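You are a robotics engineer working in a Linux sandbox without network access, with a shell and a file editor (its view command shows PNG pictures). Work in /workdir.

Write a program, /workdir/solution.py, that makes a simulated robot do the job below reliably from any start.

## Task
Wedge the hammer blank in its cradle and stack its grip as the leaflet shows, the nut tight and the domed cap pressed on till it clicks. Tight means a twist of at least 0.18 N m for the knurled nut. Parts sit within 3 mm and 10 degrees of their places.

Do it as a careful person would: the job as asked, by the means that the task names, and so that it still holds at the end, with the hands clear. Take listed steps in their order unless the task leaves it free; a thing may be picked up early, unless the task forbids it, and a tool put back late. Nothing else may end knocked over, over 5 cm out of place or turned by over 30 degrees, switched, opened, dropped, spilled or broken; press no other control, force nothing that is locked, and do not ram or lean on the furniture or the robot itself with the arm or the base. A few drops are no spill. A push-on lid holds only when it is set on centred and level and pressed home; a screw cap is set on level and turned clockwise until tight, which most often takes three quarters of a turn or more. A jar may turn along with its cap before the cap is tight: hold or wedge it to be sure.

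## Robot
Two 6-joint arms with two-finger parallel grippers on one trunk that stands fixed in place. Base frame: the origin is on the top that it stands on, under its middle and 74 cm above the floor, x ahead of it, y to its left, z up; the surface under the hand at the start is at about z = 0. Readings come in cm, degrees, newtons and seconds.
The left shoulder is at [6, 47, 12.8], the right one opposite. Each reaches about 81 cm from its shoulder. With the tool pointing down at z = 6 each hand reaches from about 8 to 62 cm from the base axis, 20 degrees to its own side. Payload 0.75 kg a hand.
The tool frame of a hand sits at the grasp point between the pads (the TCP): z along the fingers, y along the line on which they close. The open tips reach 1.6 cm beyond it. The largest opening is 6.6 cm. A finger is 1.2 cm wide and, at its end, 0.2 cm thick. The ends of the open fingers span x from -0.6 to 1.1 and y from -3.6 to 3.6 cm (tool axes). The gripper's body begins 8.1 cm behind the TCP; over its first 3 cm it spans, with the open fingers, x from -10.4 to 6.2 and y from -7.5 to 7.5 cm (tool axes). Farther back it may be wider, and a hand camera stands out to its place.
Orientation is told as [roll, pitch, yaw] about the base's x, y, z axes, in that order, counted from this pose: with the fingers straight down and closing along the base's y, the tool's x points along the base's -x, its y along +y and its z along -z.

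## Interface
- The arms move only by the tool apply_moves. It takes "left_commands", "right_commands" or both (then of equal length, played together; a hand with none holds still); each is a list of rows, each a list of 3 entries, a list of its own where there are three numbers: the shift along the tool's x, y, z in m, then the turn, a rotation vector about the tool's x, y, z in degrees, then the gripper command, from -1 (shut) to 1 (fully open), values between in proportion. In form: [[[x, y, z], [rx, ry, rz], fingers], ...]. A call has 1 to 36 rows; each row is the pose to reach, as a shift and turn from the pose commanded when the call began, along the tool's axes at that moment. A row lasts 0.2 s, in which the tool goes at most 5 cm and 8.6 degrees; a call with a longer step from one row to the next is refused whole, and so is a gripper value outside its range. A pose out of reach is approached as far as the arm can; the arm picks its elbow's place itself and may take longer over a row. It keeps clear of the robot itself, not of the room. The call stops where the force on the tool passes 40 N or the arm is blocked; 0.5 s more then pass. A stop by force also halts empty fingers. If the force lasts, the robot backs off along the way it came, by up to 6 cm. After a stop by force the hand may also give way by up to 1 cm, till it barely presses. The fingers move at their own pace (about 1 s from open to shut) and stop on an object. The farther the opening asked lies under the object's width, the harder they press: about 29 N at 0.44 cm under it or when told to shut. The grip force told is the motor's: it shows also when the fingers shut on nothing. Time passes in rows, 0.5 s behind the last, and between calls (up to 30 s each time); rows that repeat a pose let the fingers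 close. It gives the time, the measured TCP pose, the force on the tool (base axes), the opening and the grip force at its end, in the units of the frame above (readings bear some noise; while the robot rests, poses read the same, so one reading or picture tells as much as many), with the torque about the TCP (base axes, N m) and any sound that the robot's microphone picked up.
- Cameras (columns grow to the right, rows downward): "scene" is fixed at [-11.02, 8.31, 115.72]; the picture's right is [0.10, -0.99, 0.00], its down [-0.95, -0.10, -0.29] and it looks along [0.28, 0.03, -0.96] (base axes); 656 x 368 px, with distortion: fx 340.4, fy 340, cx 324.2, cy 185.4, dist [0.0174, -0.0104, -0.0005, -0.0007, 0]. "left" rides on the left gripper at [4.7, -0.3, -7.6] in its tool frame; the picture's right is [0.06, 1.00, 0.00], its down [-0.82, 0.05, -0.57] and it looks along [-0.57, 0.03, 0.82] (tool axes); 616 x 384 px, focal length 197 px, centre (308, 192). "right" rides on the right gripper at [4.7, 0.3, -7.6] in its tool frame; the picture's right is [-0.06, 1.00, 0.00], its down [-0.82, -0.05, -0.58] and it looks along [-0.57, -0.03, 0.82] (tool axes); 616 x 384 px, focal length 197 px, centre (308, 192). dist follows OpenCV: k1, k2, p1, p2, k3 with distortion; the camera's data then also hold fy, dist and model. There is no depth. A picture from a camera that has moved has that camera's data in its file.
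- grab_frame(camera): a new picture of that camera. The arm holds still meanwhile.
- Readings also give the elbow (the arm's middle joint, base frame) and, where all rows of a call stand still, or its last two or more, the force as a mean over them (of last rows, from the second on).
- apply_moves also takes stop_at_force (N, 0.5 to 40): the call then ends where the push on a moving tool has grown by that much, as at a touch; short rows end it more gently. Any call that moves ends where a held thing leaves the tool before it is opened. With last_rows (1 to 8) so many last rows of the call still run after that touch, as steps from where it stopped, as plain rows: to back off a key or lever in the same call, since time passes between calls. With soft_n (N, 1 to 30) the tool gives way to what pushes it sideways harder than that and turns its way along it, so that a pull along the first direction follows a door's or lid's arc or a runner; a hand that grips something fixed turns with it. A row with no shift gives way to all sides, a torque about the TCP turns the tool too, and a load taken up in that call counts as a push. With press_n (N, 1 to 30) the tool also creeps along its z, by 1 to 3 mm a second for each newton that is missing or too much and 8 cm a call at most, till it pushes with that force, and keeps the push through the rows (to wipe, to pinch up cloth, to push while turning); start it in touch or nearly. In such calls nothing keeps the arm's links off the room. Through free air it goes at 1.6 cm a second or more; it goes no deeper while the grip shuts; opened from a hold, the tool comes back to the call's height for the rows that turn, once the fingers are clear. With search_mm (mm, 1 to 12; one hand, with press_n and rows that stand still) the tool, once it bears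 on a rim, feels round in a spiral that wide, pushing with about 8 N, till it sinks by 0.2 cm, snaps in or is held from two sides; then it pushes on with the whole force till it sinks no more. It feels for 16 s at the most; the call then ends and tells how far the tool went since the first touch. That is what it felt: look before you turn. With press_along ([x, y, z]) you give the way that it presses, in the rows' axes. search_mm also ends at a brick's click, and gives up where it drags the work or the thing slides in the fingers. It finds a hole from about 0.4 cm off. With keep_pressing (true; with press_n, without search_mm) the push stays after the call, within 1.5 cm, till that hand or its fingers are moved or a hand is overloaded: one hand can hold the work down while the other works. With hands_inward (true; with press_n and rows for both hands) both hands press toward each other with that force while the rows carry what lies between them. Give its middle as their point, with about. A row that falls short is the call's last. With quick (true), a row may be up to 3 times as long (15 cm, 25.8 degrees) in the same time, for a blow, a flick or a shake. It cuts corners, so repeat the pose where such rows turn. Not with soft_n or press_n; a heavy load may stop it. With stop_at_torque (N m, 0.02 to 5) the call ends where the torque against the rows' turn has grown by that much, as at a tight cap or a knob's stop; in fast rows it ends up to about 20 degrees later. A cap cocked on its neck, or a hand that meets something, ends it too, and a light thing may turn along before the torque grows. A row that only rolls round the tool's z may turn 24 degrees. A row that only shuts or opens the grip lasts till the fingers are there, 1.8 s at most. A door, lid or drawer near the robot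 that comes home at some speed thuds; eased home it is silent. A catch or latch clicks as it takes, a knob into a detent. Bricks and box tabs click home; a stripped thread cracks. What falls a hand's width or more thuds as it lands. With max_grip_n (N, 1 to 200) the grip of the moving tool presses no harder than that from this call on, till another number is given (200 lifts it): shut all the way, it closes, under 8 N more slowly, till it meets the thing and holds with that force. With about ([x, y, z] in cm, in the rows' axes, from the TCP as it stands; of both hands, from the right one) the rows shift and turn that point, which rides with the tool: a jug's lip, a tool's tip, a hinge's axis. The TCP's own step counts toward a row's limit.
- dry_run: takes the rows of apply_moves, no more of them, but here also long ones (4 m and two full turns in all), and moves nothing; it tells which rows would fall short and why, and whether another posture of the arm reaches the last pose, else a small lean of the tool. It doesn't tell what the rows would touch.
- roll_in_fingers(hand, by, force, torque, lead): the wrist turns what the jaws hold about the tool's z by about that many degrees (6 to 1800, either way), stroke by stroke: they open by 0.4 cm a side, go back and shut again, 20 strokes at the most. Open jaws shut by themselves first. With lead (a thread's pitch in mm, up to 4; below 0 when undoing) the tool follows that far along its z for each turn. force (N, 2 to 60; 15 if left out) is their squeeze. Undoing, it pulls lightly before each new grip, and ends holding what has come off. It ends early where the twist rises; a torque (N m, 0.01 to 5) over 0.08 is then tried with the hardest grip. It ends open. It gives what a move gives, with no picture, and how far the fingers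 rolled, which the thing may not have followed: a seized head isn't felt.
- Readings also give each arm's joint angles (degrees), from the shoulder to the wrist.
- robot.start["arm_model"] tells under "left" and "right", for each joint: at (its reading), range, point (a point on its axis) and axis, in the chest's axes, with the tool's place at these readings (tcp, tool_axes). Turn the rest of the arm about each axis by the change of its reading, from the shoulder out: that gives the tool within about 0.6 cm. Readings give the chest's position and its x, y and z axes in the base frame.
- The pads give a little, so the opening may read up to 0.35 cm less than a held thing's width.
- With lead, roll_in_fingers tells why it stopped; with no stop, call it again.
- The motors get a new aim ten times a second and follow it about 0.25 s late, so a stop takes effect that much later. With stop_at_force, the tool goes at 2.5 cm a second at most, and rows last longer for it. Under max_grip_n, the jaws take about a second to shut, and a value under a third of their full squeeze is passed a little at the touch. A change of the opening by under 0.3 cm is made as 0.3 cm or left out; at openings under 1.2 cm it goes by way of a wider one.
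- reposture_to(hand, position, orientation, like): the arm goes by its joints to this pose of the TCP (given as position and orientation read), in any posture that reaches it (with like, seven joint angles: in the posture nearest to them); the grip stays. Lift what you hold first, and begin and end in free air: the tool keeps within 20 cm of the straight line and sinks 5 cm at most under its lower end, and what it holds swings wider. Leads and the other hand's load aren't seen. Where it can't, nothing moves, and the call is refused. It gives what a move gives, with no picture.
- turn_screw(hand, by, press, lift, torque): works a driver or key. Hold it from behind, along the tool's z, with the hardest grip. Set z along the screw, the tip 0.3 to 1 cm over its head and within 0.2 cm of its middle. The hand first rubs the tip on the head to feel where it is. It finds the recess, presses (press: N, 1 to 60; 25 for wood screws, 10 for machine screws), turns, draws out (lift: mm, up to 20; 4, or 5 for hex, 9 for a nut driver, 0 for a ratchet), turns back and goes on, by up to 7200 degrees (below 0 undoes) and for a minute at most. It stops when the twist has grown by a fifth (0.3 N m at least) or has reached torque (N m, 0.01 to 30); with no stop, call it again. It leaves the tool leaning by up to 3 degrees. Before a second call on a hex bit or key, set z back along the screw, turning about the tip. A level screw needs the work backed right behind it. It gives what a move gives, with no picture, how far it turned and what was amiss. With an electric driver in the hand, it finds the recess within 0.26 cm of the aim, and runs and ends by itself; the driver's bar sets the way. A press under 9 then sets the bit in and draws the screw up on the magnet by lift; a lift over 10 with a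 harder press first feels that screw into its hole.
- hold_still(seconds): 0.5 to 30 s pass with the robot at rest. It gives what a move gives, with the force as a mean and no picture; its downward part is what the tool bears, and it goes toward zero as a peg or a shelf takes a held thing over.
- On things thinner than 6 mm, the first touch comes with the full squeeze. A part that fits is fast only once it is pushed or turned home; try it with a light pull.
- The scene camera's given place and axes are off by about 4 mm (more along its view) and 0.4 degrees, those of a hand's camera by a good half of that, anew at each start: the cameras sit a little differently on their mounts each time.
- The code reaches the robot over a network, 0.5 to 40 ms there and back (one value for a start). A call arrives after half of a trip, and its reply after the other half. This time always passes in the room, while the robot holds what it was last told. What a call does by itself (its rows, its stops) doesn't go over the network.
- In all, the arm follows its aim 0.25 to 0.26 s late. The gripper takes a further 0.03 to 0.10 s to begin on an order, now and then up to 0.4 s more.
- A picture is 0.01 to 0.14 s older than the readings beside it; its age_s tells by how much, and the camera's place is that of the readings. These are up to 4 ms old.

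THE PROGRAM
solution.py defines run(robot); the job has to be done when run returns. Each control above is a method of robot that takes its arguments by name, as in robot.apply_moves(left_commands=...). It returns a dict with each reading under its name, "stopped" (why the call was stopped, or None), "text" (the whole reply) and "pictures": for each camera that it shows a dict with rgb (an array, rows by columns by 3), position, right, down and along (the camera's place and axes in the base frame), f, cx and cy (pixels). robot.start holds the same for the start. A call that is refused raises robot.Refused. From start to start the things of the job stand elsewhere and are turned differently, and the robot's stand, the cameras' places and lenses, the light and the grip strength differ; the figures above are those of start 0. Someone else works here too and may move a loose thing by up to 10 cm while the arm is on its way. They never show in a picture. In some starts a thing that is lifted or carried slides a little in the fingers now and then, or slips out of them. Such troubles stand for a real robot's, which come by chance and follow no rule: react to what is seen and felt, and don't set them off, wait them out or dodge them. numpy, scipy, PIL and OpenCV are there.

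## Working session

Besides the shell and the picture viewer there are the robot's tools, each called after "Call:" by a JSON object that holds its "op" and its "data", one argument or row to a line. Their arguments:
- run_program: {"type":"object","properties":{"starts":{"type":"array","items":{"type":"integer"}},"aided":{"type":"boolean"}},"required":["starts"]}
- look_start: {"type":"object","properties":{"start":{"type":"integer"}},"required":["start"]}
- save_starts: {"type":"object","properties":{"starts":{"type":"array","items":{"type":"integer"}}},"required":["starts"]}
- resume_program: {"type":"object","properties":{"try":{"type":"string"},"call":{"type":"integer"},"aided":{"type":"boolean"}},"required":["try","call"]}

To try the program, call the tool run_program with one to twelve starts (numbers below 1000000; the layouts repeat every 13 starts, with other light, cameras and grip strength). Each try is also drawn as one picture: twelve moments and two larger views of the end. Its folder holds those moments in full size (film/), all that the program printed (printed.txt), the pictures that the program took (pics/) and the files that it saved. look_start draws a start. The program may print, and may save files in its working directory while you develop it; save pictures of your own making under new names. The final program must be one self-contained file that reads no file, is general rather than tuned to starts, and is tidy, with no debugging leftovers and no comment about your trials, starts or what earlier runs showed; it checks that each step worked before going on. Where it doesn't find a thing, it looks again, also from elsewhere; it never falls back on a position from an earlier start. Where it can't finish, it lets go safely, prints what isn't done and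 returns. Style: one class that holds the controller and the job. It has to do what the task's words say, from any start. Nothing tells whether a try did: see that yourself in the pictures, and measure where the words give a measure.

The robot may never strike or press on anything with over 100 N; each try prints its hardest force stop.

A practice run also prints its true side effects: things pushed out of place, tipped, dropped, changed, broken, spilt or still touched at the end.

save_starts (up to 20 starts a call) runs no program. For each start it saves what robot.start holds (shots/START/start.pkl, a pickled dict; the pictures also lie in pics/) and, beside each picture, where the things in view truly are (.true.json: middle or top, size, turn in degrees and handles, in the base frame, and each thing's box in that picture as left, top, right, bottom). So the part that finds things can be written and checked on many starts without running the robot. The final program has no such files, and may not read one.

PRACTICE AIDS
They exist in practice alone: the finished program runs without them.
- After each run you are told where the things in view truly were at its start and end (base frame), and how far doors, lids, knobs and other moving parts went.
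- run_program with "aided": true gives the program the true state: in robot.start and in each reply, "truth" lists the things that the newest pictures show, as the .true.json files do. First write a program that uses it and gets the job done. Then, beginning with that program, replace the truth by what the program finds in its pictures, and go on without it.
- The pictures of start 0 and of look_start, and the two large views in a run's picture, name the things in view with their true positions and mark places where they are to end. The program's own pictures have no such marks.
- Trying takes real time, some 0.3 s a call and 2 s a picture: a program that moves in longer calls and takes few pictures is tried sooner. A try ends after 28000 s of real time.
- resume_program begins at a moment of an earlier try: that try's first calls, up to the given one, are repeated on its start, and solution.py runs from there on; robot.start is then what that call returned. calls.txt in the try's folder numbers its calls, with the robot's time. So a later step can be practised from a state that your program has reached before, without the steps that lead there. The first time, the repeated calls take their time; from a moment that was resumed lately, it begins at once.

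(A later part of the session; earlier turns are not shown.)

View /workdir/tmp/a.png

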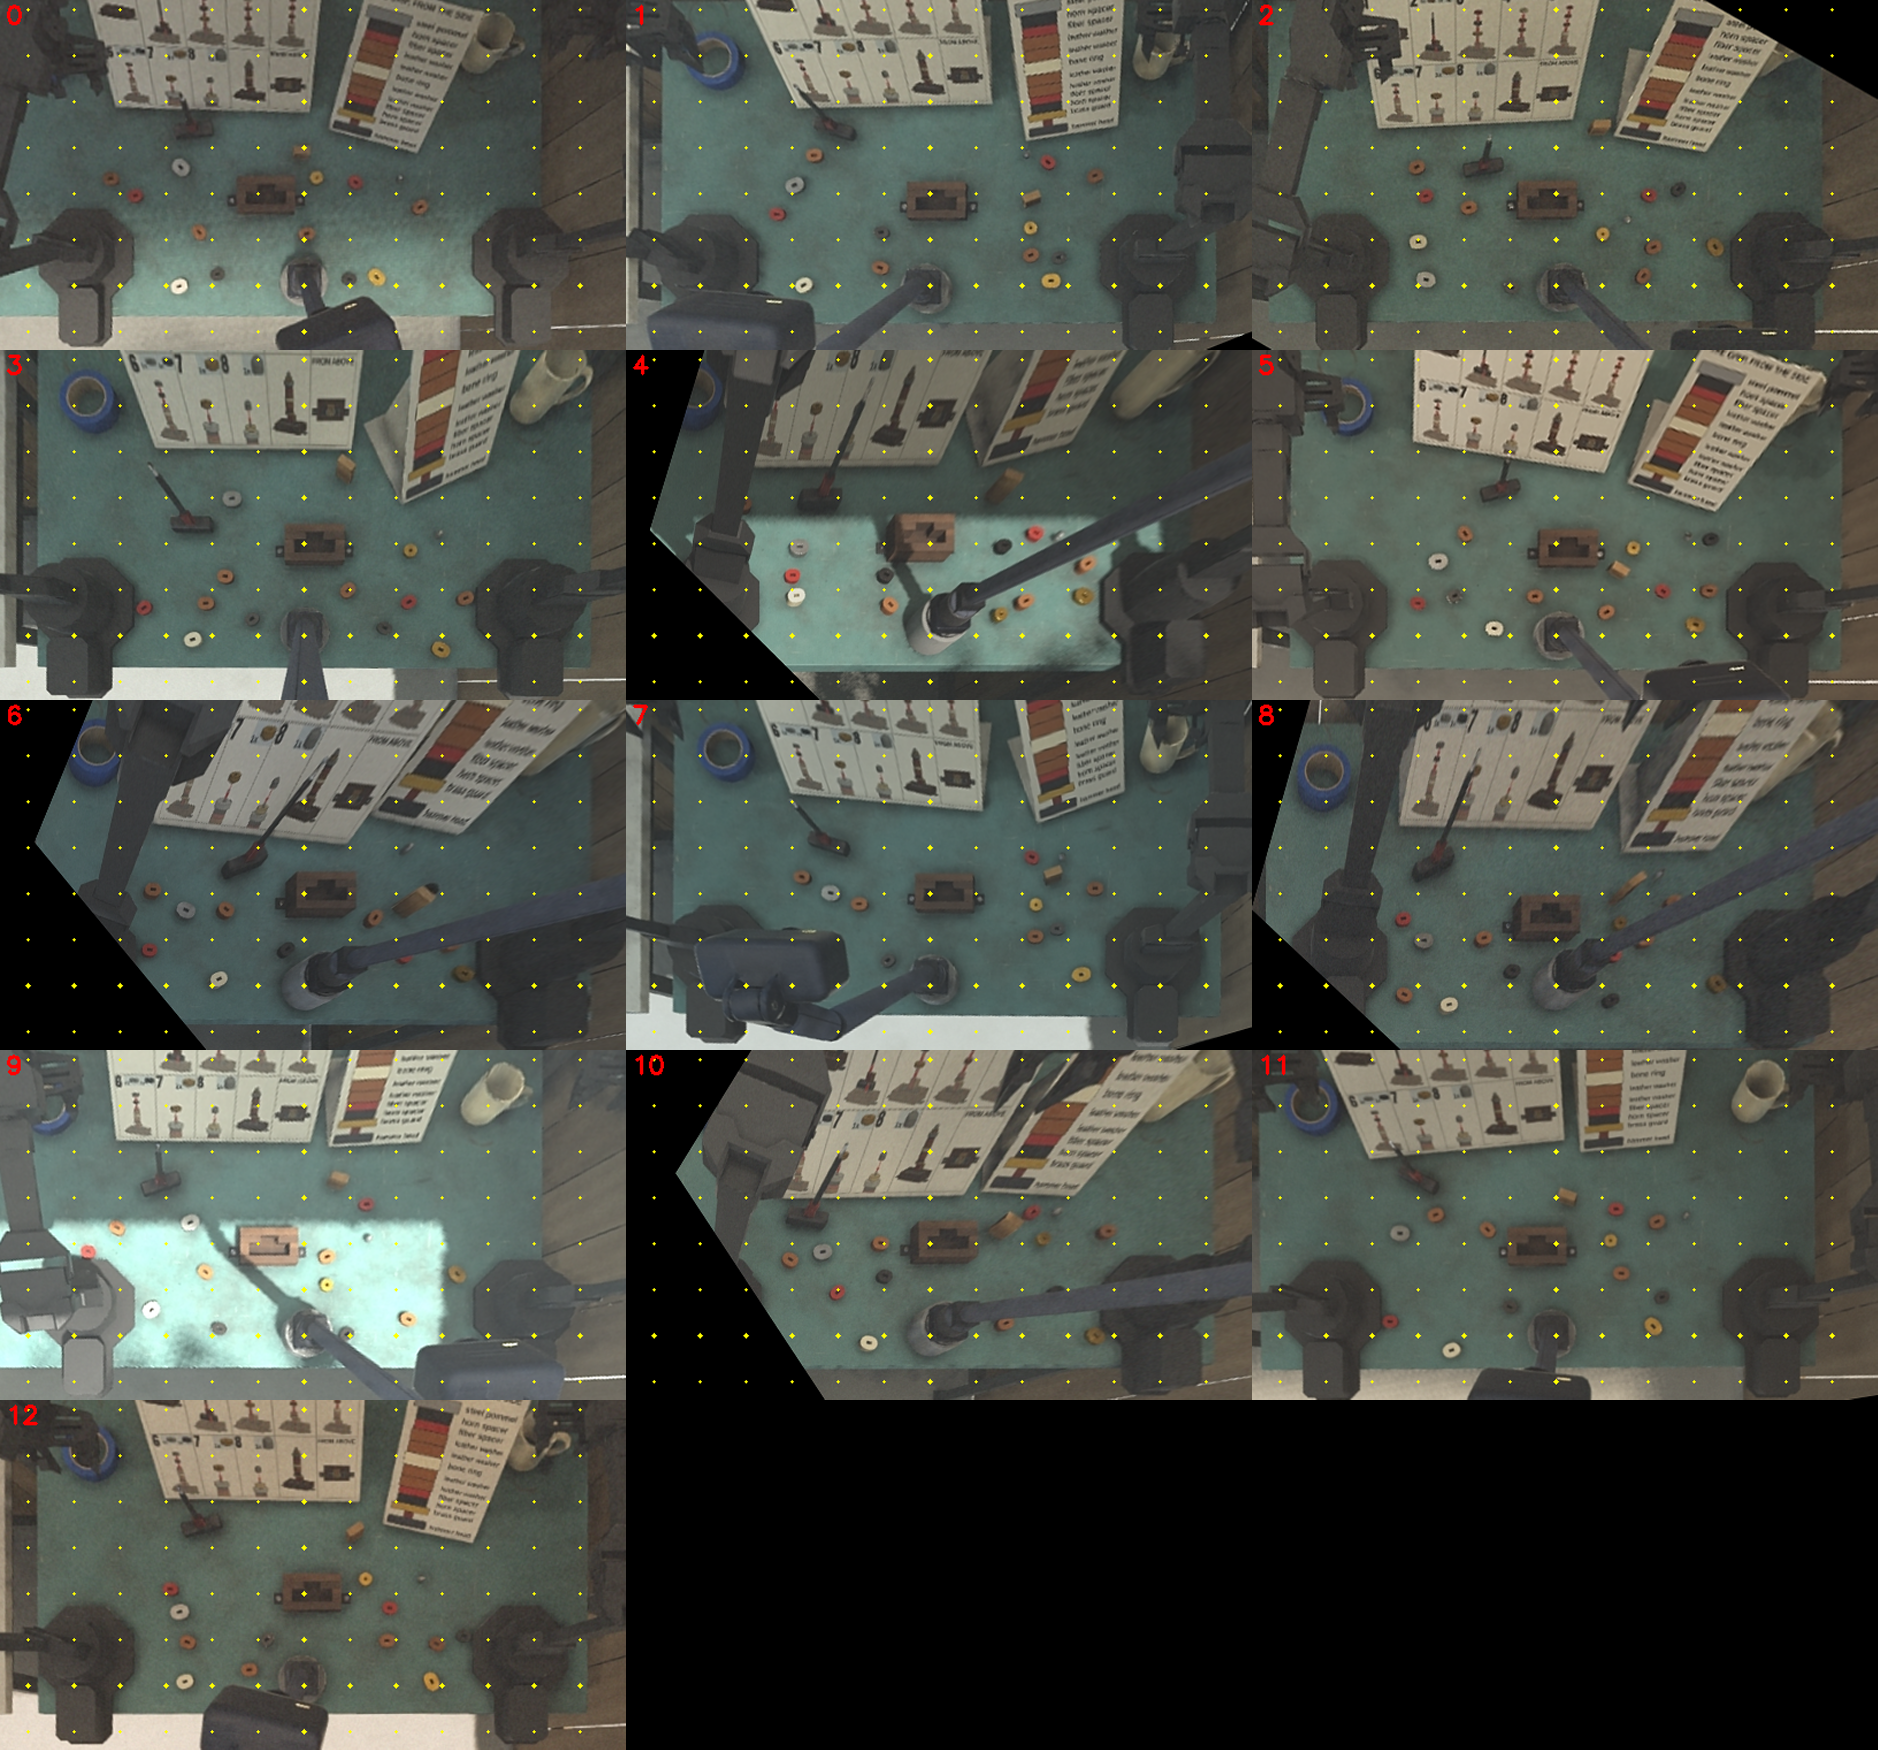

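```bash
cd /workdir; ls -la . dev tmp runs; cat dev/base.py; cat dev/geo.py
```

```text
.:
total 40
drwxr-xr-x  8 agent agent 4096 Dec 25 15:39 .
drwxr-xr-x 22 root  root  4096 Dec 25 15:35 ..
drwxr-xr-x  2 agent agent 4096 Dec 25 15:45 dev
drwxr-xr-x  2 agent agent 4096 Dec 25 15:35 pics
drwxr-xr-x  5 agent agent 4096 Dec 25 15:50 runs
drwxr-xr-x 15 agent agent 4096 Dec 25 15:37 shots
-rw-r--r--  1 agent agent 4370 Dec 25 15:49 solution.py
drwxr-xr-x  3 agent agent 4096 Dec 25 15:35 start0
drwxr-xr-x  2 agent agent 4096 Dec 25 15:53 tmp

dev:
total 32
drwxr-xr-x 2 agent agent 4096 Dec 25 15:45 .
drwxr-xr-x 8 agent agent 4096 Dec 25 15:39 ..
-rw-r--r-- 1 agent agent 2937 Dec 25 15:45 ba.py
-rw-r--r-- 1 agent agent 3177 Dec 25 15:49 base.py
-rw-r--r-- 1 agent agent 1193 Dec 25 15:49 e1.py
-rw-r--r-- 1 agent agent 6119 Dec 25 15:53 geo.py
-rw-r--r-- 1 agent agent  699 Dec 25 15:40 mont.py

runs:
total 20
drwxr-xr-x 5 agent agent 4096 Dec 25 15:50 .
drwxr-xr-x 8 agent agent 4096 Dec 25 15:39 ..
drwxr-xr-x 4 agent agent 4096 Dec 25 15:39 002_start0
drwxr-xr-x 4 agent agent 4096 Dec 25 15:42 003_start0
drwxr-xr-x 4 agent agent 4096 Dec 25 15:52 004_start0

tmp:
total 66904
drwxr-xr-x 2 agent agent     4096 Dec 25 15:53 .
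drwxr-xr-x 8 agent agent     4096 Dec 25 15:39 ..
-rw-r--r-- 1 agent agent  3831880 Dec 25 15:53 a.png
-rw-r--r-- 1 agent agent  4577864 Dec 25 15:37 all.png
-rw-r--r-- 1 agent agent  4074387 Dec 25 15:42 b.png
-rw-r--r-- 1 agent agent     6360 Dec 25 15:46 ba.pkl
-rw-r--r-- 1 agent agent  4342690 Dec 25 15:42 c.png
-rw-r--r-- 1 agent agent  2752715 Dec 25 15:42 d.png
-rw-r--r-- 1 agent agent 28503869 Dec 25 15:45 fit0.pkl
-rw-r--r-- 1 agent agent      717 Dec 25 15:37 m.py
-rw-r--r-- 1 agent agent   473317 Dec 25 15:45 mask.pkl
-rw-r--r-- 1 agent agent  1596511 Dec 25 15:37 s0.png
-rw-r--r-- 1 agent agent  1535271 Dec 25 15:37 s1.png
-rw-r--r-- 1 agent agent  1630650 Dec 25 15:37 s10.png
-rw-r--r-- 1 agent agent  1364008 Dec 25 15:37 s11.png
-rw-r--r-- 1 agent agent  1610390 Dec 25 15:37 s12.png
-rw-r--r-- 1 agent agent  1707194 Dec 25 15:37 s2.png
-rw-r--r-- 1 agent agent  1540206 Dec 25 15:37 s3.png
-rw-r--r-- 1 agent agent  1423397 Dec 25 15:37 s4.png
-rw-r--r-- 1 agent agent  1459809 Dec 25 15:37 s5.png
-rw-r--r-- 1 agent agent  1473301 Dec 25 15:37 s6.png
-rw-r--r-- 1 agent agent  1340639 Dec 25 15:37 s7.png
-rw-r--r-- 1 agent agent  1650687 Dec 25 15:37 s8.png
-rw-r--r-- 1 agent agent  1537165 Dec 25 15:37 s9.png
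-rw-r--r-- 1 agent agent      634 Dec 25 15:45 t1.py
-rw-r--r-- 1 agent agent      918 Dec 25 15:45 t2.py
-rw-r--r-- 1 agent agent     3299 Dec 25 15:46 t3.py
-rw-r--r-- 1 agent agent      931 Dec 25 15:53 t4.py
-rw-r--r-- 1 agent agent      787 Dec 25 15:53 t5.py
import numpy as np, cv2, pickle, time
from scipy.spatial.transform import Rotation as Rot
R0=np.diag([-1.,1,-1])
def rpy(r,p,y): return Rot.from_euler('xyz',[r,p,y],degrees=True).as_matrix()@R0
def aim(yaw,tilt): return rpy(0,-tilt,yaw)
class B:
    def __init__(s,robot):
        s.r=robot; s.last=robot.start; s.grip={'left':1.,'right':1.}; s.log=[]; s.cmd={}
    def pose(s,h):
        return np.array(s.last[h+'_position'],float), rpy(*s.last[h+'_orientation'])
    def call(s,name,**kw):
        t=time.time()
        o=getattr(s.r,name)(**kw)
        if 'left_position' in o: s.last=o
        return o
    def move(s,h,p,R=None,grip=None,v=3.0,w=7.,hold=1,**kw):
        p0,Ra=s.pose(h)
        if R is None: R=Ra
        if grip is not None: s.grip[h]=grip
        d=Ra.T@(np.array(p,float)-p0); rv=Rot.from_matrix(Ra.T@R).as_rotvec(degrees=True)
        n=int(min(36-hold,max(1,np.ceil(max(np.linalg.norm(d)/v,np.linalg.norm(rv)/w)))))
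        rows=[[list(d*min(i,n)/n/100),list(rv*min(i,n)/n),s.grip[h]] for i in range(1,n+1+hold)]
        o=s.call('apply_moves',**{h+'_commands':rows},**kw)
        print(h,'to',np.round(p,2),'->',o[h+'_position'],o[h+'_orientation'],o[h+'_wrist_force'],o[h+'_grip_width'],o['stopped'],'t',o['time'])
        return o
    def rel(s,h,d,rv=(0,0,0),n=1,hold=0,grip=None,**kw):
        p0,Ra=s.pose(h)
        if grip is not None: s.grip[h]=grip
        d=Ra.T@np.array(d,float); rv=Ra.T@np.array(rv,float)
        rows=[[list(d*min(i,n)/n/100),list(rv*min(i,n)/n),s.grip[h]] for i in range(1,n+1+hold)]
        o=s.call('apply_moves',**{h+'_commands':rows},**kw)
        print(h,'rel',np.round(Ra@d,2),'->',o[h+'_position'],o[h+'_orientation'],o[h+'_wrist_force'],o[h+'_grip_width'],o['stopped'],'t',o['time'])
        return o
    def sync(s,h,p,o):
        r=s.call('reposture_to',hand=h,position=list(p),orientation=list(o)); T=np.eye(4); T[:3,3]=p; T[:3,:3]=rpy(*o); s.cmd[h]=T
        print(r['text'].split('\n')[:4],r['stopped'],r[h+'_position'],r[h+'_orientation'])
    def to(s,h,p,R=None,grip=None,v=3.,w=7.,hold=0,**kw):
        C=s.cmd[h]; Ra=C[:3,:3]
        if R is None: R=Ra
        if grip is not None: s.grip[h]=grip
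        d=Ra.T@(np.array(p,float)-C[:3,3]); rv=Rot.from_matrix(Ra.T@R).as_rotvec(degrees=True)
        n=int(min(36-hold,max(1,np.ceil(max(np.linalg.norm(d)/v,np.linalg.norm(rv)/w)))))
        rows=[[list(d*min(i,n)/n/100),list(rv*min(i,n)/n),s.grip[h]] for i in range(1,n+1+hold)]
        o=s.call('apply_moves',**{h+'_commands':rows},**kw)
        T=np.eye(4); T[:3,3]=p; T[:3,:3]=R; s.cmd[h]=T
        print(h,'cmd',np.round(p,2),'->',o[h+'_position'],o[h+'_orientation'],o[h+'_wrist_force'],o[h+'_joint angles'],o[h+'_grip_width'],o['stopped'],'t',o['time'])
        return o
    def snap(s,cam,tag=''):
        o=s.call('grab_frame',camera=cam)
        d={k:v for k,v in o.items() if k!='pictures'}
        d['rd']={k:v for k,v in s.last.items() if k not in('pictures','truth')}; d['cmd']={k:v.copy() for k,v in s.cmd.items()}; d['pic']=dict(o['pictures'][cam]); d['cam']=cam; d['tag']=tag
        s.log.append(d)
        return d
    def save(s):
        pickle.dump(s.log,open('log.pkl','wb'))
import numpy as np, cv2
from scipy.spatial.transform import Rotation as Rot
R0=np.diag([-1.,1,-1])
def rpy(r,p,y): return Rot.from_euler('xyz',[r,p,y],degrees=True).as_matrix()@R0
def frame(p=(0,0,0),R=None,yaw=0):
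    T=np.eye(4); T[:3,3]=p
    T[:3,:3]=R if R is not None else Rot.from_euler('z',yaw,degrees=True).as_matrix()
    return T
def twist(x): return frame(x[:3],Rot.from_rotvec(x[3:]).as_matrix())
def untwist(T): return np.r_[T[:3,3],Rot.from_matrix(T[:3,:3]).as_rotvec()]
def inv(T): return frame(-T[:3,:3].T@T[:3,3],T[:3,:3].T)
def ap(T,P): return np.asarray(P)@T[:3,:3].T+T[:3,3]
def camT(p):
    return frame(p['position'],Rot.from_matrix(np.c_[p['right'],p['down'],p['along']]).as_matrix())
def rect(a,b,z,cx=0,cy=0): return np.array([[cx+a/2,cy-b/2,z],[cx+a/2,cy+b/2,z],[cx-a/2,cy+b/2,z],[cx-a/2,cy-b/2,z]],float)
def oval(a,b,z,n=32,cx=0,cy=0):
    t=np.arange(n)*2*np.pi/n
    return np.c_[cx+a/2*np.cos(t),cy+b/2*np.sin(t),np.full(n,z)]
class Shape:
    def __init__(s): s.E=[]; s.S=[]
    def solid(s,lo,hi,smooth=False,skip=''):
        n=len(lo); c=np.r_[lo,hi].mean(0)
        nx=np.roll(np.arange(n),-1)
        N=np.cross(lo[nx]+hi[nx]-lo-hi,hi+hi[nx]-lo-lo[nx]); cap=np.cross(lo[1]-lo[0],lo[2]-lo[1])
        N=np.r_[N,[cap,cap]]; N/=np.linalg.norm(N,axis=1)[:,None]
        Q=np.r_[lo,[lo[0],hi[0]]]
        N*=np.sign(((Q-c)*N).sum(1))[:,None]
        s.S.append((N,(N*Q).sum(1),np.r_[lo,hi]))
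        for i in range(n):
            if 'l' not in skip: s.E.append(np.r_[lo[i],lo[nx[i]],N[i],N[n],0])
            if 'h' not in skip: s.E.append(np.r_[hi[i],hi[nx[i]],N[i],N[n+1],0])
            if 's' not in skip: s.E.append(np.r_[lo[i],hi[i],N[i],N[i-1],smooth])
        return s
    def mark(s,P,nrm=(0,0,1),closed=True):
        for i in range(len(P)-(not closed)): s.E.append(np.r_[P[i],P[(i+1)%len(P)],nrm,nrm,0])
        return s
    def done(s): s.E=np.array(s.E); return s
    def hides(s,eye,P,m=0.03):
        out=np.zeros(len(P),bool)
        for N,d,_ in s.S:
            a=P@N.T-(d-m); b=eye@N.T-(d-m)
            with np.errstate(divide='ignore',invalid='ignore'): t=a/(a-b)
            t0=np.where((a>0)&(b<=0),t,0).max(1); t1=np.where((a<=0)&(b>0),t,1).min(1)
            out|=(t0<t1)&~((a>0)&(b>0)).any(1)
        return out
    def samples(s,T,f,step=3.):
        "T: object->camera"
        eye=inv(T)[:3,3]; E=s.E; v=eye-E[:,:3]; v/=np.linalg.norm(v,axis=1)[:,None]
        a=(v*E[:,6:9]).sum(1); b=(v*E[:,9:12]).sum(1)
        vis=np.where(E[:,12]>0,a*b<0,(a>0)|(b>0))
        A=ap(T,E[:,:3]);B=ap(T,E[:,3:6])
        L=f*np.linalg.norm(A[:,:2]/np.maximum(A[:,2:],2)-B[:,:2]/np.maximum(B[:,2:],2),axis=1)
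        n=np.where(vis,np.clip(np.round(L/step),1,80),0).astype(int)
        idx=np.repeat(np.arange(len(E)),n); fr=(np.arange(len(idx))-np.repeat(np.cumsum(n)-n,n)+.5)/n[idx]
        P=s.pts(idx,fr); ok=~s.hides(eye,P)&(ap(T,P)[:,2]>2)
        return idx[ok],fr[ok]
    def pts(s,idx,fr): return s.E[idx,:3]+(s.E[idx,3:6]-s.E[idx,:3])*fr[:,None]
def proj(K,P): return P[:,:2]/P[:,2:]*K[0]+K[1:]
def bil(im,uv):
    sh=uv.shape[:-1]; u=uv.reshape(sh[0],-1,2).astype(np.float32)
    return cv2.remap(im,u[...,0],u[...,1],cv2.INTER_CUBIC,borderMode=cv2.BORDER_REPLICATE).reshape(sh+(-1,))
def seek(im,uv,nrm,R):
    s=np.arange(-R-1,R+1.01,.5); tg=nrm[:,::-1]*[1,-1]
    pr=sum(bil(im,uv[:,None]+nrm[:,None]*s[None,:,None]+k*tg[:,None]) for k in(-1,0,1))/3
    g=np.linalg.norm(pr[:,2:]-pr[:,:-2],axis=2); s=s[1:-1]
    pk=(g[:,1:-1]>=g[:,:-2])&(g[:,1:-1]>g[:,2:])
    sc=np.sqrt(g[:,1:-1])*pk*np.exp(-.5*(s[1:-1]/(R*.8))**2)
    k=sc.argmax(1)+1; i=np.arange(len(uv))
    a,b,c=g[i,k-1],g[i,k],g[i,k+1]
    off=s[k]+.25*(a-c)/np.minimum(a-2*b+c,-1e-6)
    return np.where(sc.max(1)>0,off,0),np.where(sc.max(1)>0,b,0)
RING={'brass guard':(4,3,.8),'horn spacer':(3.2,2.6,1.),'fiber spacer':(3.2,2.6,.8),'leather washer':(3.45,2.73,1.1),'bone ring':(3.6,2.95,1.2),'steel pommel':(4,3.2,1.)}
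def ring(a,b,h,sa=1.2,sb=.7): return Shape().solid(oval(a,b,0),oval(a,b,h),True).mark(rect(sa,sb,h)).done()
def nut(d=2.62,h=1.17,hole=.72): return Shape().solid(oval(d,d,0),oval(d,d,h),True).mark(oval(hole,hole,h,16)).done()
def cap(d=1.6,h1=1.,h=1.6,t=.68): return Shape().solid(oval(d,d,0,20),oval(d,d,h1,20),True,'h').solid(oval(d,d,h1,20),oval(t,t,h,20),True,'l').done()
def wedge(a=3.6,b=1.6,h=4.6,b1=1.4,c=.3,a0=3.36,b0=1.14): return Shape().solid(rect(a,b1,c),rect(a,b,h),skip='l').solid(rect(a0,b0,0),rect(a,b1,c),skip='hs').done()
def cradle(L=12.35,y0=-2.97,y1=4.58,h=2.77,pl=8.66,pw=2.75,nl=3.77,ny=2.95,tl=2.25,tw=2.44,th=.1):
    s=Shape().solid(rect(L,y1-y0,0,0,(y0+y1)/2),rect(L,y1-y0,h,0,(y0+y1)/2))
    s.mark(np.array([[pl/2,-pw/2,h],[pl/2,pw/2,h],[nl/2,pw/2,h],[nl/2,ny,h],[-nl/2,ny,h],[-nl/2,pw/2,h],[-pl/2,pw/2,h],[-pl/2,-pw/2,h]]))
    for k in(-1,1): s.mark(np.array([[k*L/2,-tw/2,th],[k*(L/2+tl),-tw/2,th],[k*(L/2+tl),tw/2,th],[k*L/2,tw/2,th]]),closed=False)
    return s.done()
def octo(x,w,h,c,z): return np.array([[x,y,z+k] for y,k in [(w/2,-h/2+c),(w/2,h/2-c),(w/2-c,h/2),(-w/2+c,h/2),(-w/2,h/2-c),(-w/2,-h/2+c),(-w/2+c,-h/2),(w/2-c,-h/2)]])
def blank(L=8.5,w=2.6,h=2.6,c=.4,e=.25,na=2.15,nb=1.38,nm=1.68,nt=2.,nbt=1.25,z1=5.5,ta=1.09,tb=.58,z2=15.8,z3=16.3,d=.59,top=18.7):
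    s=Shape().solid(octo(-L/2+e,w,h,c,h/2),octo(L/2-e,w,h,c,h/2),skip='lh')
    for k in(-1,1): s.solid(octo(k*(L/2-e),w,h,c,h/2),octo(k*L/2,w-.4,h-.4,c,h/2),skip='l')
    zm=(h+z1)/2
    s.solid(rect(na,nb,h),rect(nm,nbt,zm),skip='h').solid(rect(nm,nbt,zm),rect(nt,nbt,z1),skip='l')
    s.solid(rect(ta,tb,z1),rect(ta,tb,z2),True,skip='h').solid(rect(ta,tb,z2),rect(d,tb,z3),True,skip='lh')
    s.solid(oval(d,d,z3,12),oval(d,d,top,12),True,skip='l')
    return s.done()
def draw(im,K,T,sh,sc,col=(0,255,255),ok=None):
    idx,fr=sh.samples(T,K[0],1.5)
    for u in proj(K,ap(T,sh.pts(idx,fr))):
        if abs(u).max()<3000: cv2.circle(im,(int(round((u[0]+.5)*sc-.5)),int(round((u[1]+.5)*sc-.5))),0,col,1)
def shape_of(n):
    return ring(*RING[n]) if n in RING else {'knurled nut':nut,'domed cap':cap,'oak wedge':wedge,'forged hammer blank':blank,'cradle':cradle}[n]()
```

```bash
cd /workdir; cat dev/ba.py; cat dev/mont.py; cat dev/e1.py; cat shots/0/pics/000_scene.true.json | head -c 5000
```

```text
import sys,pickle,inspect;sys.path.insert(0,'dev')
from geo import *
from mont import mont
from scipy.optimize import least_squares
from scipy.sparse import lil_matrix
np.set_printoptions(precision=3,suppress=True,linewidth=200)
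K=np.array([196.9,307.5,191.5])
def fmask(L):
    M={}
    for h in('left','right'):
        S=np.array([cv2.GaussianBlur(d['pic']['rgb'],(3,3),0).max(2) for d in L if d['cam']==h])
        if not len(S): continue
        m=(np.percentile(S,85,axis=0)<72).astype(np.uint8)
        m=cv2.morphologyEx(m,cv2.MORPH_OPEN,np.ones((3,3)))
        M[h]=cv2.dilate(m,np.ones((7,7)))>0
    return M
def visible(O,Tc,mask,step=3,K=K):
    out=[]
    for j,(sh,T) in enumerate(O):
        Tco=inv(Tc)@T
        if Tco[2,3]<0 : out.append((np.zeros(0,int),np.zeros(0))); continue
        idx,fr=sh.samples(Tco,K[0],step); P=sh.pts(idx,fr); uv=proj(K,ap(Tco,P))
        ok=(uv[:,0]>3)&(uv[:,0]<612)&(uv[:,1]>3)&(uv[:,1]<380)
        ok[ok]&=~mask[uv[ok,1].astype(int),uv[ok,0].astype(int)]
        for k,(s2,T2) in enumerate(O):
            if k!=j and ok.any() and (len(s2.S)>2 or s2.S[0][2][:,0].max()>1.7 and s2.S[0][2][:,2].max()>2): ok&=~s2.hides((inv(T2)@Tc)[:3,3],ap(inv(T2)@T,P))
        out.append((idx[ok],fr[ok]))
    return out
def world(O,V):
    P=np.concatenate([ap(T,sh.pts(*v)) for (sh,T),v in zip(O,V)])
    D=np.concatenate([(sh.E[v[0],3:6]-sh.E[v[0],:3])@T[:3,:3].T for (sh,T),v in zip(O,V)])
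    return P,D
def uvn(Tc,P,D,K=K):
    uv=proj(K,ap(inv(Tc),P)); t=proj(K,ap(inv(Tc),P+1e-3*D))-uv; t/=np.linalg.norm(t,axis=1)[:,None]+1e-12
    return uv,t[:,::-1]*[1,-1]
def fitcam(im,O,Tc,mask,coarse=True,prior=None):
    imf=im.astype(np.float32); T0=Tc.copy()
    V=visible(O,Tc,mask); P,D=world(O,V)
    if len(P)<40: return Tc,0,0
    if coarse:
        b=cv2.GaussianBlur(imf,(0,0),1.2); gx=cv2.Sobel(b,-1,1,0);gy=cv2.Sobel(b,-1,0,1)
        xx,xy,yy=[(a*c).sum(2)*~mask for a,c in((gx,gx),(gx,gy),(gy,gy))]
        best=(-1,)
        for rz in np.radians([-2,0,2]):
          for rx in np.radians(np.arange(-5,5.1,.5)):
            for ry in np.radians(np.arange(-5,5.1,.5)):
                T=Tc@twist([0,0,0,rx,ry,rz]); uv,n=uvn(T,P,D)
                u=np.clip(np.round(uv).astype(int),0,[615,383]); ij=(u[:,1],u[:,0])
                e=xx[ij]*n[:,0]**2+2*xy[ij]*n[:,0]*n[:,1]+yy[ij]*n[:,1]**2
                s=np.minimum(np.sqrt(abs(e)),60).mean()
                if s>best[0]: best=(s,T)
        Tc=best[1]
    for R in ([6,6,5,4,3,3,2,2] if coarse else [3,2,2]):
        V=visible(O,Tc,mask); P,D=world(O,V); uv,n=uvn(Tc,P,D); off,g=seek(imf,uv,n,R)
        w=np.clip(g/12,0,1); tgt=uv+n*off[:,None]
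        def res(x):
            T=Tc@twist(x)
            return np.r_[w*((proj(K,ap(inv(T),P))-tgt)*n).sum(1),untwist(inv(T0)@T)*[.7,.7,.7,8,8,8]]
        r=least_squares(res,np.zeros(6),loss='cauchy',f_scale=R/4); Tc=Tc@twist(r.x)
    return Tc,len(P),np.mean((abs(r.fun[:-6])<.7)&(g>6))
import sys,cv2,numpy as np
def mont(files,out,cols=2,sc=1.5):
    ims=[cv2.imread(f) if isinstance(f,str) else f for f in files]
    ims=[cv2.resize(i,None,fx=sc,fy=sc,interpolation=cv2.INTER_CUBIC) for i in ims]
    H=max(i.shape[0] for i in ims);W=max(i.shape[1] for i in ims)
    rows=(len(ims)+cols-1)//cols
    o=np.zeros((rows*H,cols*W,3),np.uint8)
    for k,i in enumerate(ims):
        o[k//cols*H:k//cols*H+i.shape[0],k%cols*W:k%cols*W+i.shape[1]]=i
        if isinstance(files[k],str): cv2.putText(o,files[k].split('/')[-1],(k%cols*W+3,k//cols*H+14),0,.5,(0,255,255),1)
    cv2.imwrite(out,o)
if __name__=='__main__':
    mont(sys.argv[4:],sys.argv[1],int(sys.argv[2]),float(sys.argv[3]))
def run(robot):
    b=B(robot)
    b.sync('left',[28,38,26],[0,0,-30])
    b.to('left',[18,22,26],aim(-90,0))
    P=np.array([18,8,21.]); b.to('left',P); b.snap('left','s')
    for ax in range(3):
        for k in [1,2,3,4,5,6,5,4,3,2,1,0,-1,-2,-3,-4,-5,-6,-4,-2,0,2,4,2,0]:
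            b.to('left',P+np.eye(3)[ax]*k*.2); b.snap('left','s')
    b.call('hold_still',seconds=5); b.snap('left','s')
    b.to('left',[20,16,22],aim(-90,55))
    b.sync('right',[36,-44,18],[0,0,0])
    b.to('right',[30,-38,8],aim(30,0))
    b.to('right',[22,-20,10],aim(60,0))
    b.to('right',[20,-3,14],aim(90,0))
    for y in [90,135,180,45,0]:
        b.to('right',[20,-3,14],aim(y,0)); b.snap('left','g')
    b.to('right',[20,-3,14],aim(0,0),grip=-1,hold=5); b.snap('left','g'); b.snap('right','c')
    b.to('right',[20,-3,14],aim(90,0)); b.snap('left','g')
    b.to('right',[20,3,22],aim(90,80)); b.snap('left','g')
    b.to('right',[20,3,22],aim(90,80),grip=0,hold=5); b.snap('left','g'); b.snap('right','c')
    b.to('right',[20,3,22],aim(90,80),grip=1,hold=5); b.snap('left','g'); b.snap('right','c')
    print(b.call('dry_run',right_commands=[[[0,0,0.05*i],[0,0,0],1] for i in range(1,10)]))
    b.save()
{"time_s": 0.0, "things": [{"name": "forged hammer blank", "centre": [32.8, 23.6, 9.4], "size": [8.5, 2.6, 18.8], "yaw": -85.0, "tilt": 0, "foot_top_z": [0.0, 18.8], "box": [282, 133, 306, 159]}, {"name": "oak wedge", "centre": [27.5, 0.5, 2.3], "size": [3.6, 1.6, 4.6], "yaw": -88.0, "tilt": 0, "foot_top_z": [0.0, 4.6], "box": [351, 169, 362, 178]}, {"name": "brass guard", "centre": [1.3, -15.9, 0.4], "size": [4.0, 3.0, 0.8], "yaw": -136.0, "tilt": 0, "foot_top_z": [0.0, 0.8], "box": [394, 249, 406, 261]}, {"name": "horn spacer", "centre": [1.9, 18.5, 0.5], "size": [3.2, 2.6, 1.0], "yaw": -65.0, "tilt": 0, "foot_top_z": [0.0, 1.0], "box": [292, 238, 302, 246]}, {"name": "fiber spacer", "centre": [21.9, -11.4, 0.4], "size": [3.2, 2.6, 0.8], "yaw": -127.0, "tilt": 0, "foot_top_z": [0.0, 0.8], "box": [384, 190, 393, 198]}, {"name": "leather washer", "centre": [22.6, 41.6, 0.6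], "size": [3.4, 2.7, 1.1], "yaw": -90.0, "tilt": 0, "foot_top_z": [0.0, 1.1], "box": [235, 173, 245, 181]}, {"name": "leather washer", "centre": [10.6, -0.8, 0.6], "size": [3.4, 2.7, 1.1], "yaw": -78.0, "tilt": 0, "foot_top_z": [0.0, 1.1], "box": [351, 219, 362, 227]}, {"name": "bone ring", "centre": [-0.7, 26.7, 0.6], "size": [3.6, 2.9, 1.2], "yaw": -66.0, "tilt": 0, "foot_top_z": [0.0, 1.2], "box": [266, 242, 278, 252]}, {"name": "leather washer", "centre": [16.4, -25.2, 0.6], "size": [3.4, 2.7, 1.1], "yaw": -62.0, "tilt": 0, "foot_top_z": [0.0, 1.1], "box": [423, 209, 434, 218]}, {"name": "leather washer", "centre": [11.1, 22.4, 0.6], "size": [3.4, 2.7, 1.1], "yaw": -142.0, "tilt": 0, "foot_top_z": [0.0, 1.1], "box": [285, 210, 294, 220]}, {"name": "fiber spacer", "centre": [19.0, 36.3, 0.4], "size": [3.2, 2.6, 0.8], "yaw": -75.0, "tilt": 0, "foot_top_z": [0.0, 0.8], "box": [248, 185, 258, 193]}, {"name": "horn spacer", "centre": [0.9, -10.0, 0.5], "size": [3.2, 2.6, 1.0], "yaw": -97.0, "tilt": 0, "foot_top_z": [0.0, 1.0], "box": [376, 250, 387, 259]}, {"name": "steel pommel", "centre": [25.0, 26.4, 0.5], "size": [4.0, 3.2, 1.0], "yaw": -134.0, "tilt": 0, "foot_top_z": [0.0, 1.0], "box": [279, 170, 289, 181]}, {"name": "knurled nut", "centre": [22.7, -2.9, 0.6], "size": [2.7, 2.7, 1.2], "yaw": -61.0, "tilt": 0, "foot_top_z": [0.0, 1.2], "box": [362, 185, 369, 194]}, {"name": "domed cap", "centre": [22.6, -20.9, 0.8], "size": [1.6, 1.6, 1.6], "yaw": -70.0, "tilt": 0, "foot_top_z": [0.0, 1.6], "box": [414, 193, 419, 198]}, {"name": "mug", "centre": [49.0, -39.5, 4.8], "size": [11.6, 7.8, 9.5], "yaw": -99.0, "tilt": 0, "foot_top_z": [0.0, 9.5], "handles": [[48.2, -44.8, 5.6]], "box": [455, 109, 492, 140]}]}
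```

View /workdir/start0/pics/000_scene.png

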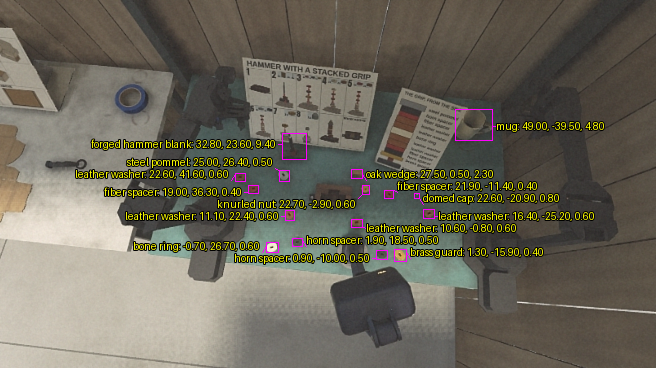

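```bash
cd /workdir; ls runs/002_start0/pics runs/003_start0/pics | head -100; cat runs/003_start0/printed.txt | head -60
```

```text
runs/002_start0/pics:
000_left.json
000_left.png
000_right.json
000_right.png
000_scene.json
000_scene.png
002_left.json
002_left.png
004_left.json
004_left.png
006_left.json
006_left.png
009_left.json
009_left.png
011_left.json
011_left.png
013_left.json
013_left.png
015_left.json
015_left.png
018_left.json
018_left.png
020_left.json
020_left.png
023_left.json
023_left.png
025_left.json
025_left.png
027_right.json
027_right.png
030_right.json
030_right.png
032_right.json
032_right.png
035_right.json
035_right.png
037_right.json
037_right.png
039_right.json
039_right.png
041_right.json
041_right.png
042_scene.json
042_scene.png

runs/003_start0/pics:
000_left.json
000_left.png
000_right.json
000_right.png
000_scene.json
000_scene.png
003_left.json
003_left.png
005_left.json
005_left.png
010_left.json
010_left.png
012_left.json
012_left.png
015_left.json
015_left.png
017_left.json
017_left.png
019_left.json
019_left.png
023_left.json
023_left.png
025_left.json
025_left.png
029_left.json
029_left.png
031_left.json
031_left.png
033_left.json
033_left.png
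035_left.json
035_left.png
039_left.json
039_left.png
041_left.json
041_left.png
044_left.json
044_left.png
046_left.json
046_left.png
052_right.json
052_right.png
055_right.json
055_right.png
057_right.json
057_right.png
059_right.json
059_right.png
061_right.json
061_right.png
left to [31 30 30] -> [30.97, 30.21, 29.38] [1.1, -24.5, -0.4] [0.1, 0.7, -2.6] 6.59 None t 1.5
left to [38 28 24] -> [37.92, 27.7, 24.36] [-0.5, -25.0, 0.2] [-6.1, 3.1, -4.0] 6.59 None t 3.1
left to [38 33 24] -> [38.27, 32.75, 24.1] [-0.2, -25.3, 0.0] [4.3, -4.4, 2.7] 6.59 None t 4.3
left to [36 30 26] -> [35.87, 30.41, 25.59] [0.6, -24.5, -0.2] [0.0, 1.6, -3.0] 6.59 None t 5.5
left to [36 14 26] -> [35.93, 14.11, 26.52] [-0.1, -25.6, 0.1] [-3.4, 7.2, -4.2] 6.59 None t 7.4
left to [38 14 23] -> [38.09, 13.56, 23.74] [-0.9, -25.6, 0.4] [0.2, -1.0, 2.8] 6.59 None t 8.6
left to [35  7 13] -> [35.2, 7.36, 12.88] [0.3, -24.7, -0.3] [-0.2, -0.4, 2.1] 6.59 None t 10.4
left to [34  7  9] -> [34.03, 6.82, 8.85] [0.2, -20.3, 0.1] [0.0, -1.4, 3.2] 6.59 None t 11.6
left to [27  7 12] -> [26.86, 7.23, 10.62] [1.6, 0.9, 0.1] [-0.5, -0.3, -3.9] 6.59 None t 13.0
left to [24  7  9] -> [24.18, 6.69, 9.37] [-0.6, -0.5, -0.3] [4.7, -8.1, 0.9] 6.59 None t 14.2
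left to [20 15 12] -> [20.01, 15.07, 12.24] [-0.3, -0.5, -44.4] [3.1, -6.6, 0.6] 6.59 None t 16.4
left to [20 15  9] -> [19.78, 15.29, 9.28] [0.3, 15.0, -89.7] [-2.4, 6.3, -0.8] 6.59 None t 18.5
left to [18  7 10] -> [17.97, 7.08, 10.15] [0.0, 15.2, -90.7] [-3.0, 7.4, -1.0] 6.59 None t 19.9
left to [18 20 20] -> [17.9, 19.67, 19.7] [-0.2, -0.1, -45.7] [2.8, -5.9, 1.9] 6.59 None t 22.1
left to [22 23 20] -> [22.05, 23.21, 20.41] [-1.0, -45.0, 1.3] [1.3, -0.4, 2.8] 6.59 None t 24.9
left to [29.  23.6 21. ] -> [28.79, 23.85, 20.59] [0.7, -44.7, -0.3] [-2.4, 5.2, -2.4] 6.59 None t 26.2
left to [29.  23.6 12. ] -> [29.13, 23.07, 12.44] [-0.8, -45.0, 0.4] [0.2, -0.5, 3.5] 6.59 None t 27.6
left to [28.  23.6  6. ] -> [28.27, 23.54, 6.24] [-0.5, -35.6, 0.4] [-1.1, -0.8, 2.5] 6.59 None t 29.0
left to [24 30 26] -> [24.0, 30.16, 25.05] [1.6, -34.3, -0.8] [0.0, -0.5, -4.4] 6.59 None t 31.4
left to [31 27 24] -> [30.61, 26.9, 24.17] [-0.5, -35.7, -74.9] [-4.8, 1.1, -3.9] 6.59 None t 34.4
left to [32 28 20] -> [32.29, 27.93, 20.71] [0.6, -45.1, -85.5] [1.1, -0.7, 3.7] 6.59 None t 35.6
left to [32 30 12] -> [32.02, 29.86, 12.06] [0.6, -45.1, -85.5] [0.8, -1.2, 2.9] 6.59 None t 37.0
left to [32 30  6] -> [32.18, 30.23, 6.03] [0.0, -35.4, -84.7] [1.2, 0.3, 2.3] 6.59 None t 38.4
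left to [28 36 26] -> [27.95, 36.06, 25.36] [-0.2, 0.9, -45.0] [-3.7, 3.4, -5.0] 6.59 None t 40.8
right to [ 25 -42  15] -> [25.27, -42.14, 15.06] [-0.1, -0.2, 29.3] [4.9, 0.3, 1.9] 6.59 None t 42.7
right to [ 22 -25  10] -> [23.19, -32.13, 11.92] [1.0, -11.3, 53.5] [1.0, 2.0, -2.9] 6.59 stopped in row 6 (right hand): the arm was blocked; the commanded pose is now the measured one t 44.4
right to [ 22.6 -22.    3. ] -> [23.45, -21.92, 3.92] [-0.7, -31.0, 79.4] [0.7, 0.4, 3.5] 6.59 None t 46.2
right to [ 22.6 -12.    3. ] -> [22.17, -12.57, 2.56] [0.2, -29.4, 90.0] [-2.7, -5.2, 1.2] 6.59 None t 47.8
right to [22.6 -4.   4. ] -> [22.49, -4.08, 3.8] [0.4, -29.5, 89.6] [-2.3, -5.4, 2.1] 6.59 None t 49.2
right to [26.5 -4.   5. ] -> [26.18, -3.88, 4.87] [0.3, -29.8, 90.3] [-4.5, -5.2, 1.0] 6.59 None t 50.4
right to [27.5 -1.   7. ] -> [27.85, -1.2, 7.09] [-0.6, -30.3, 90.1] [-3.3, -7.5, 0.5] 6.59 None t 51.5
```

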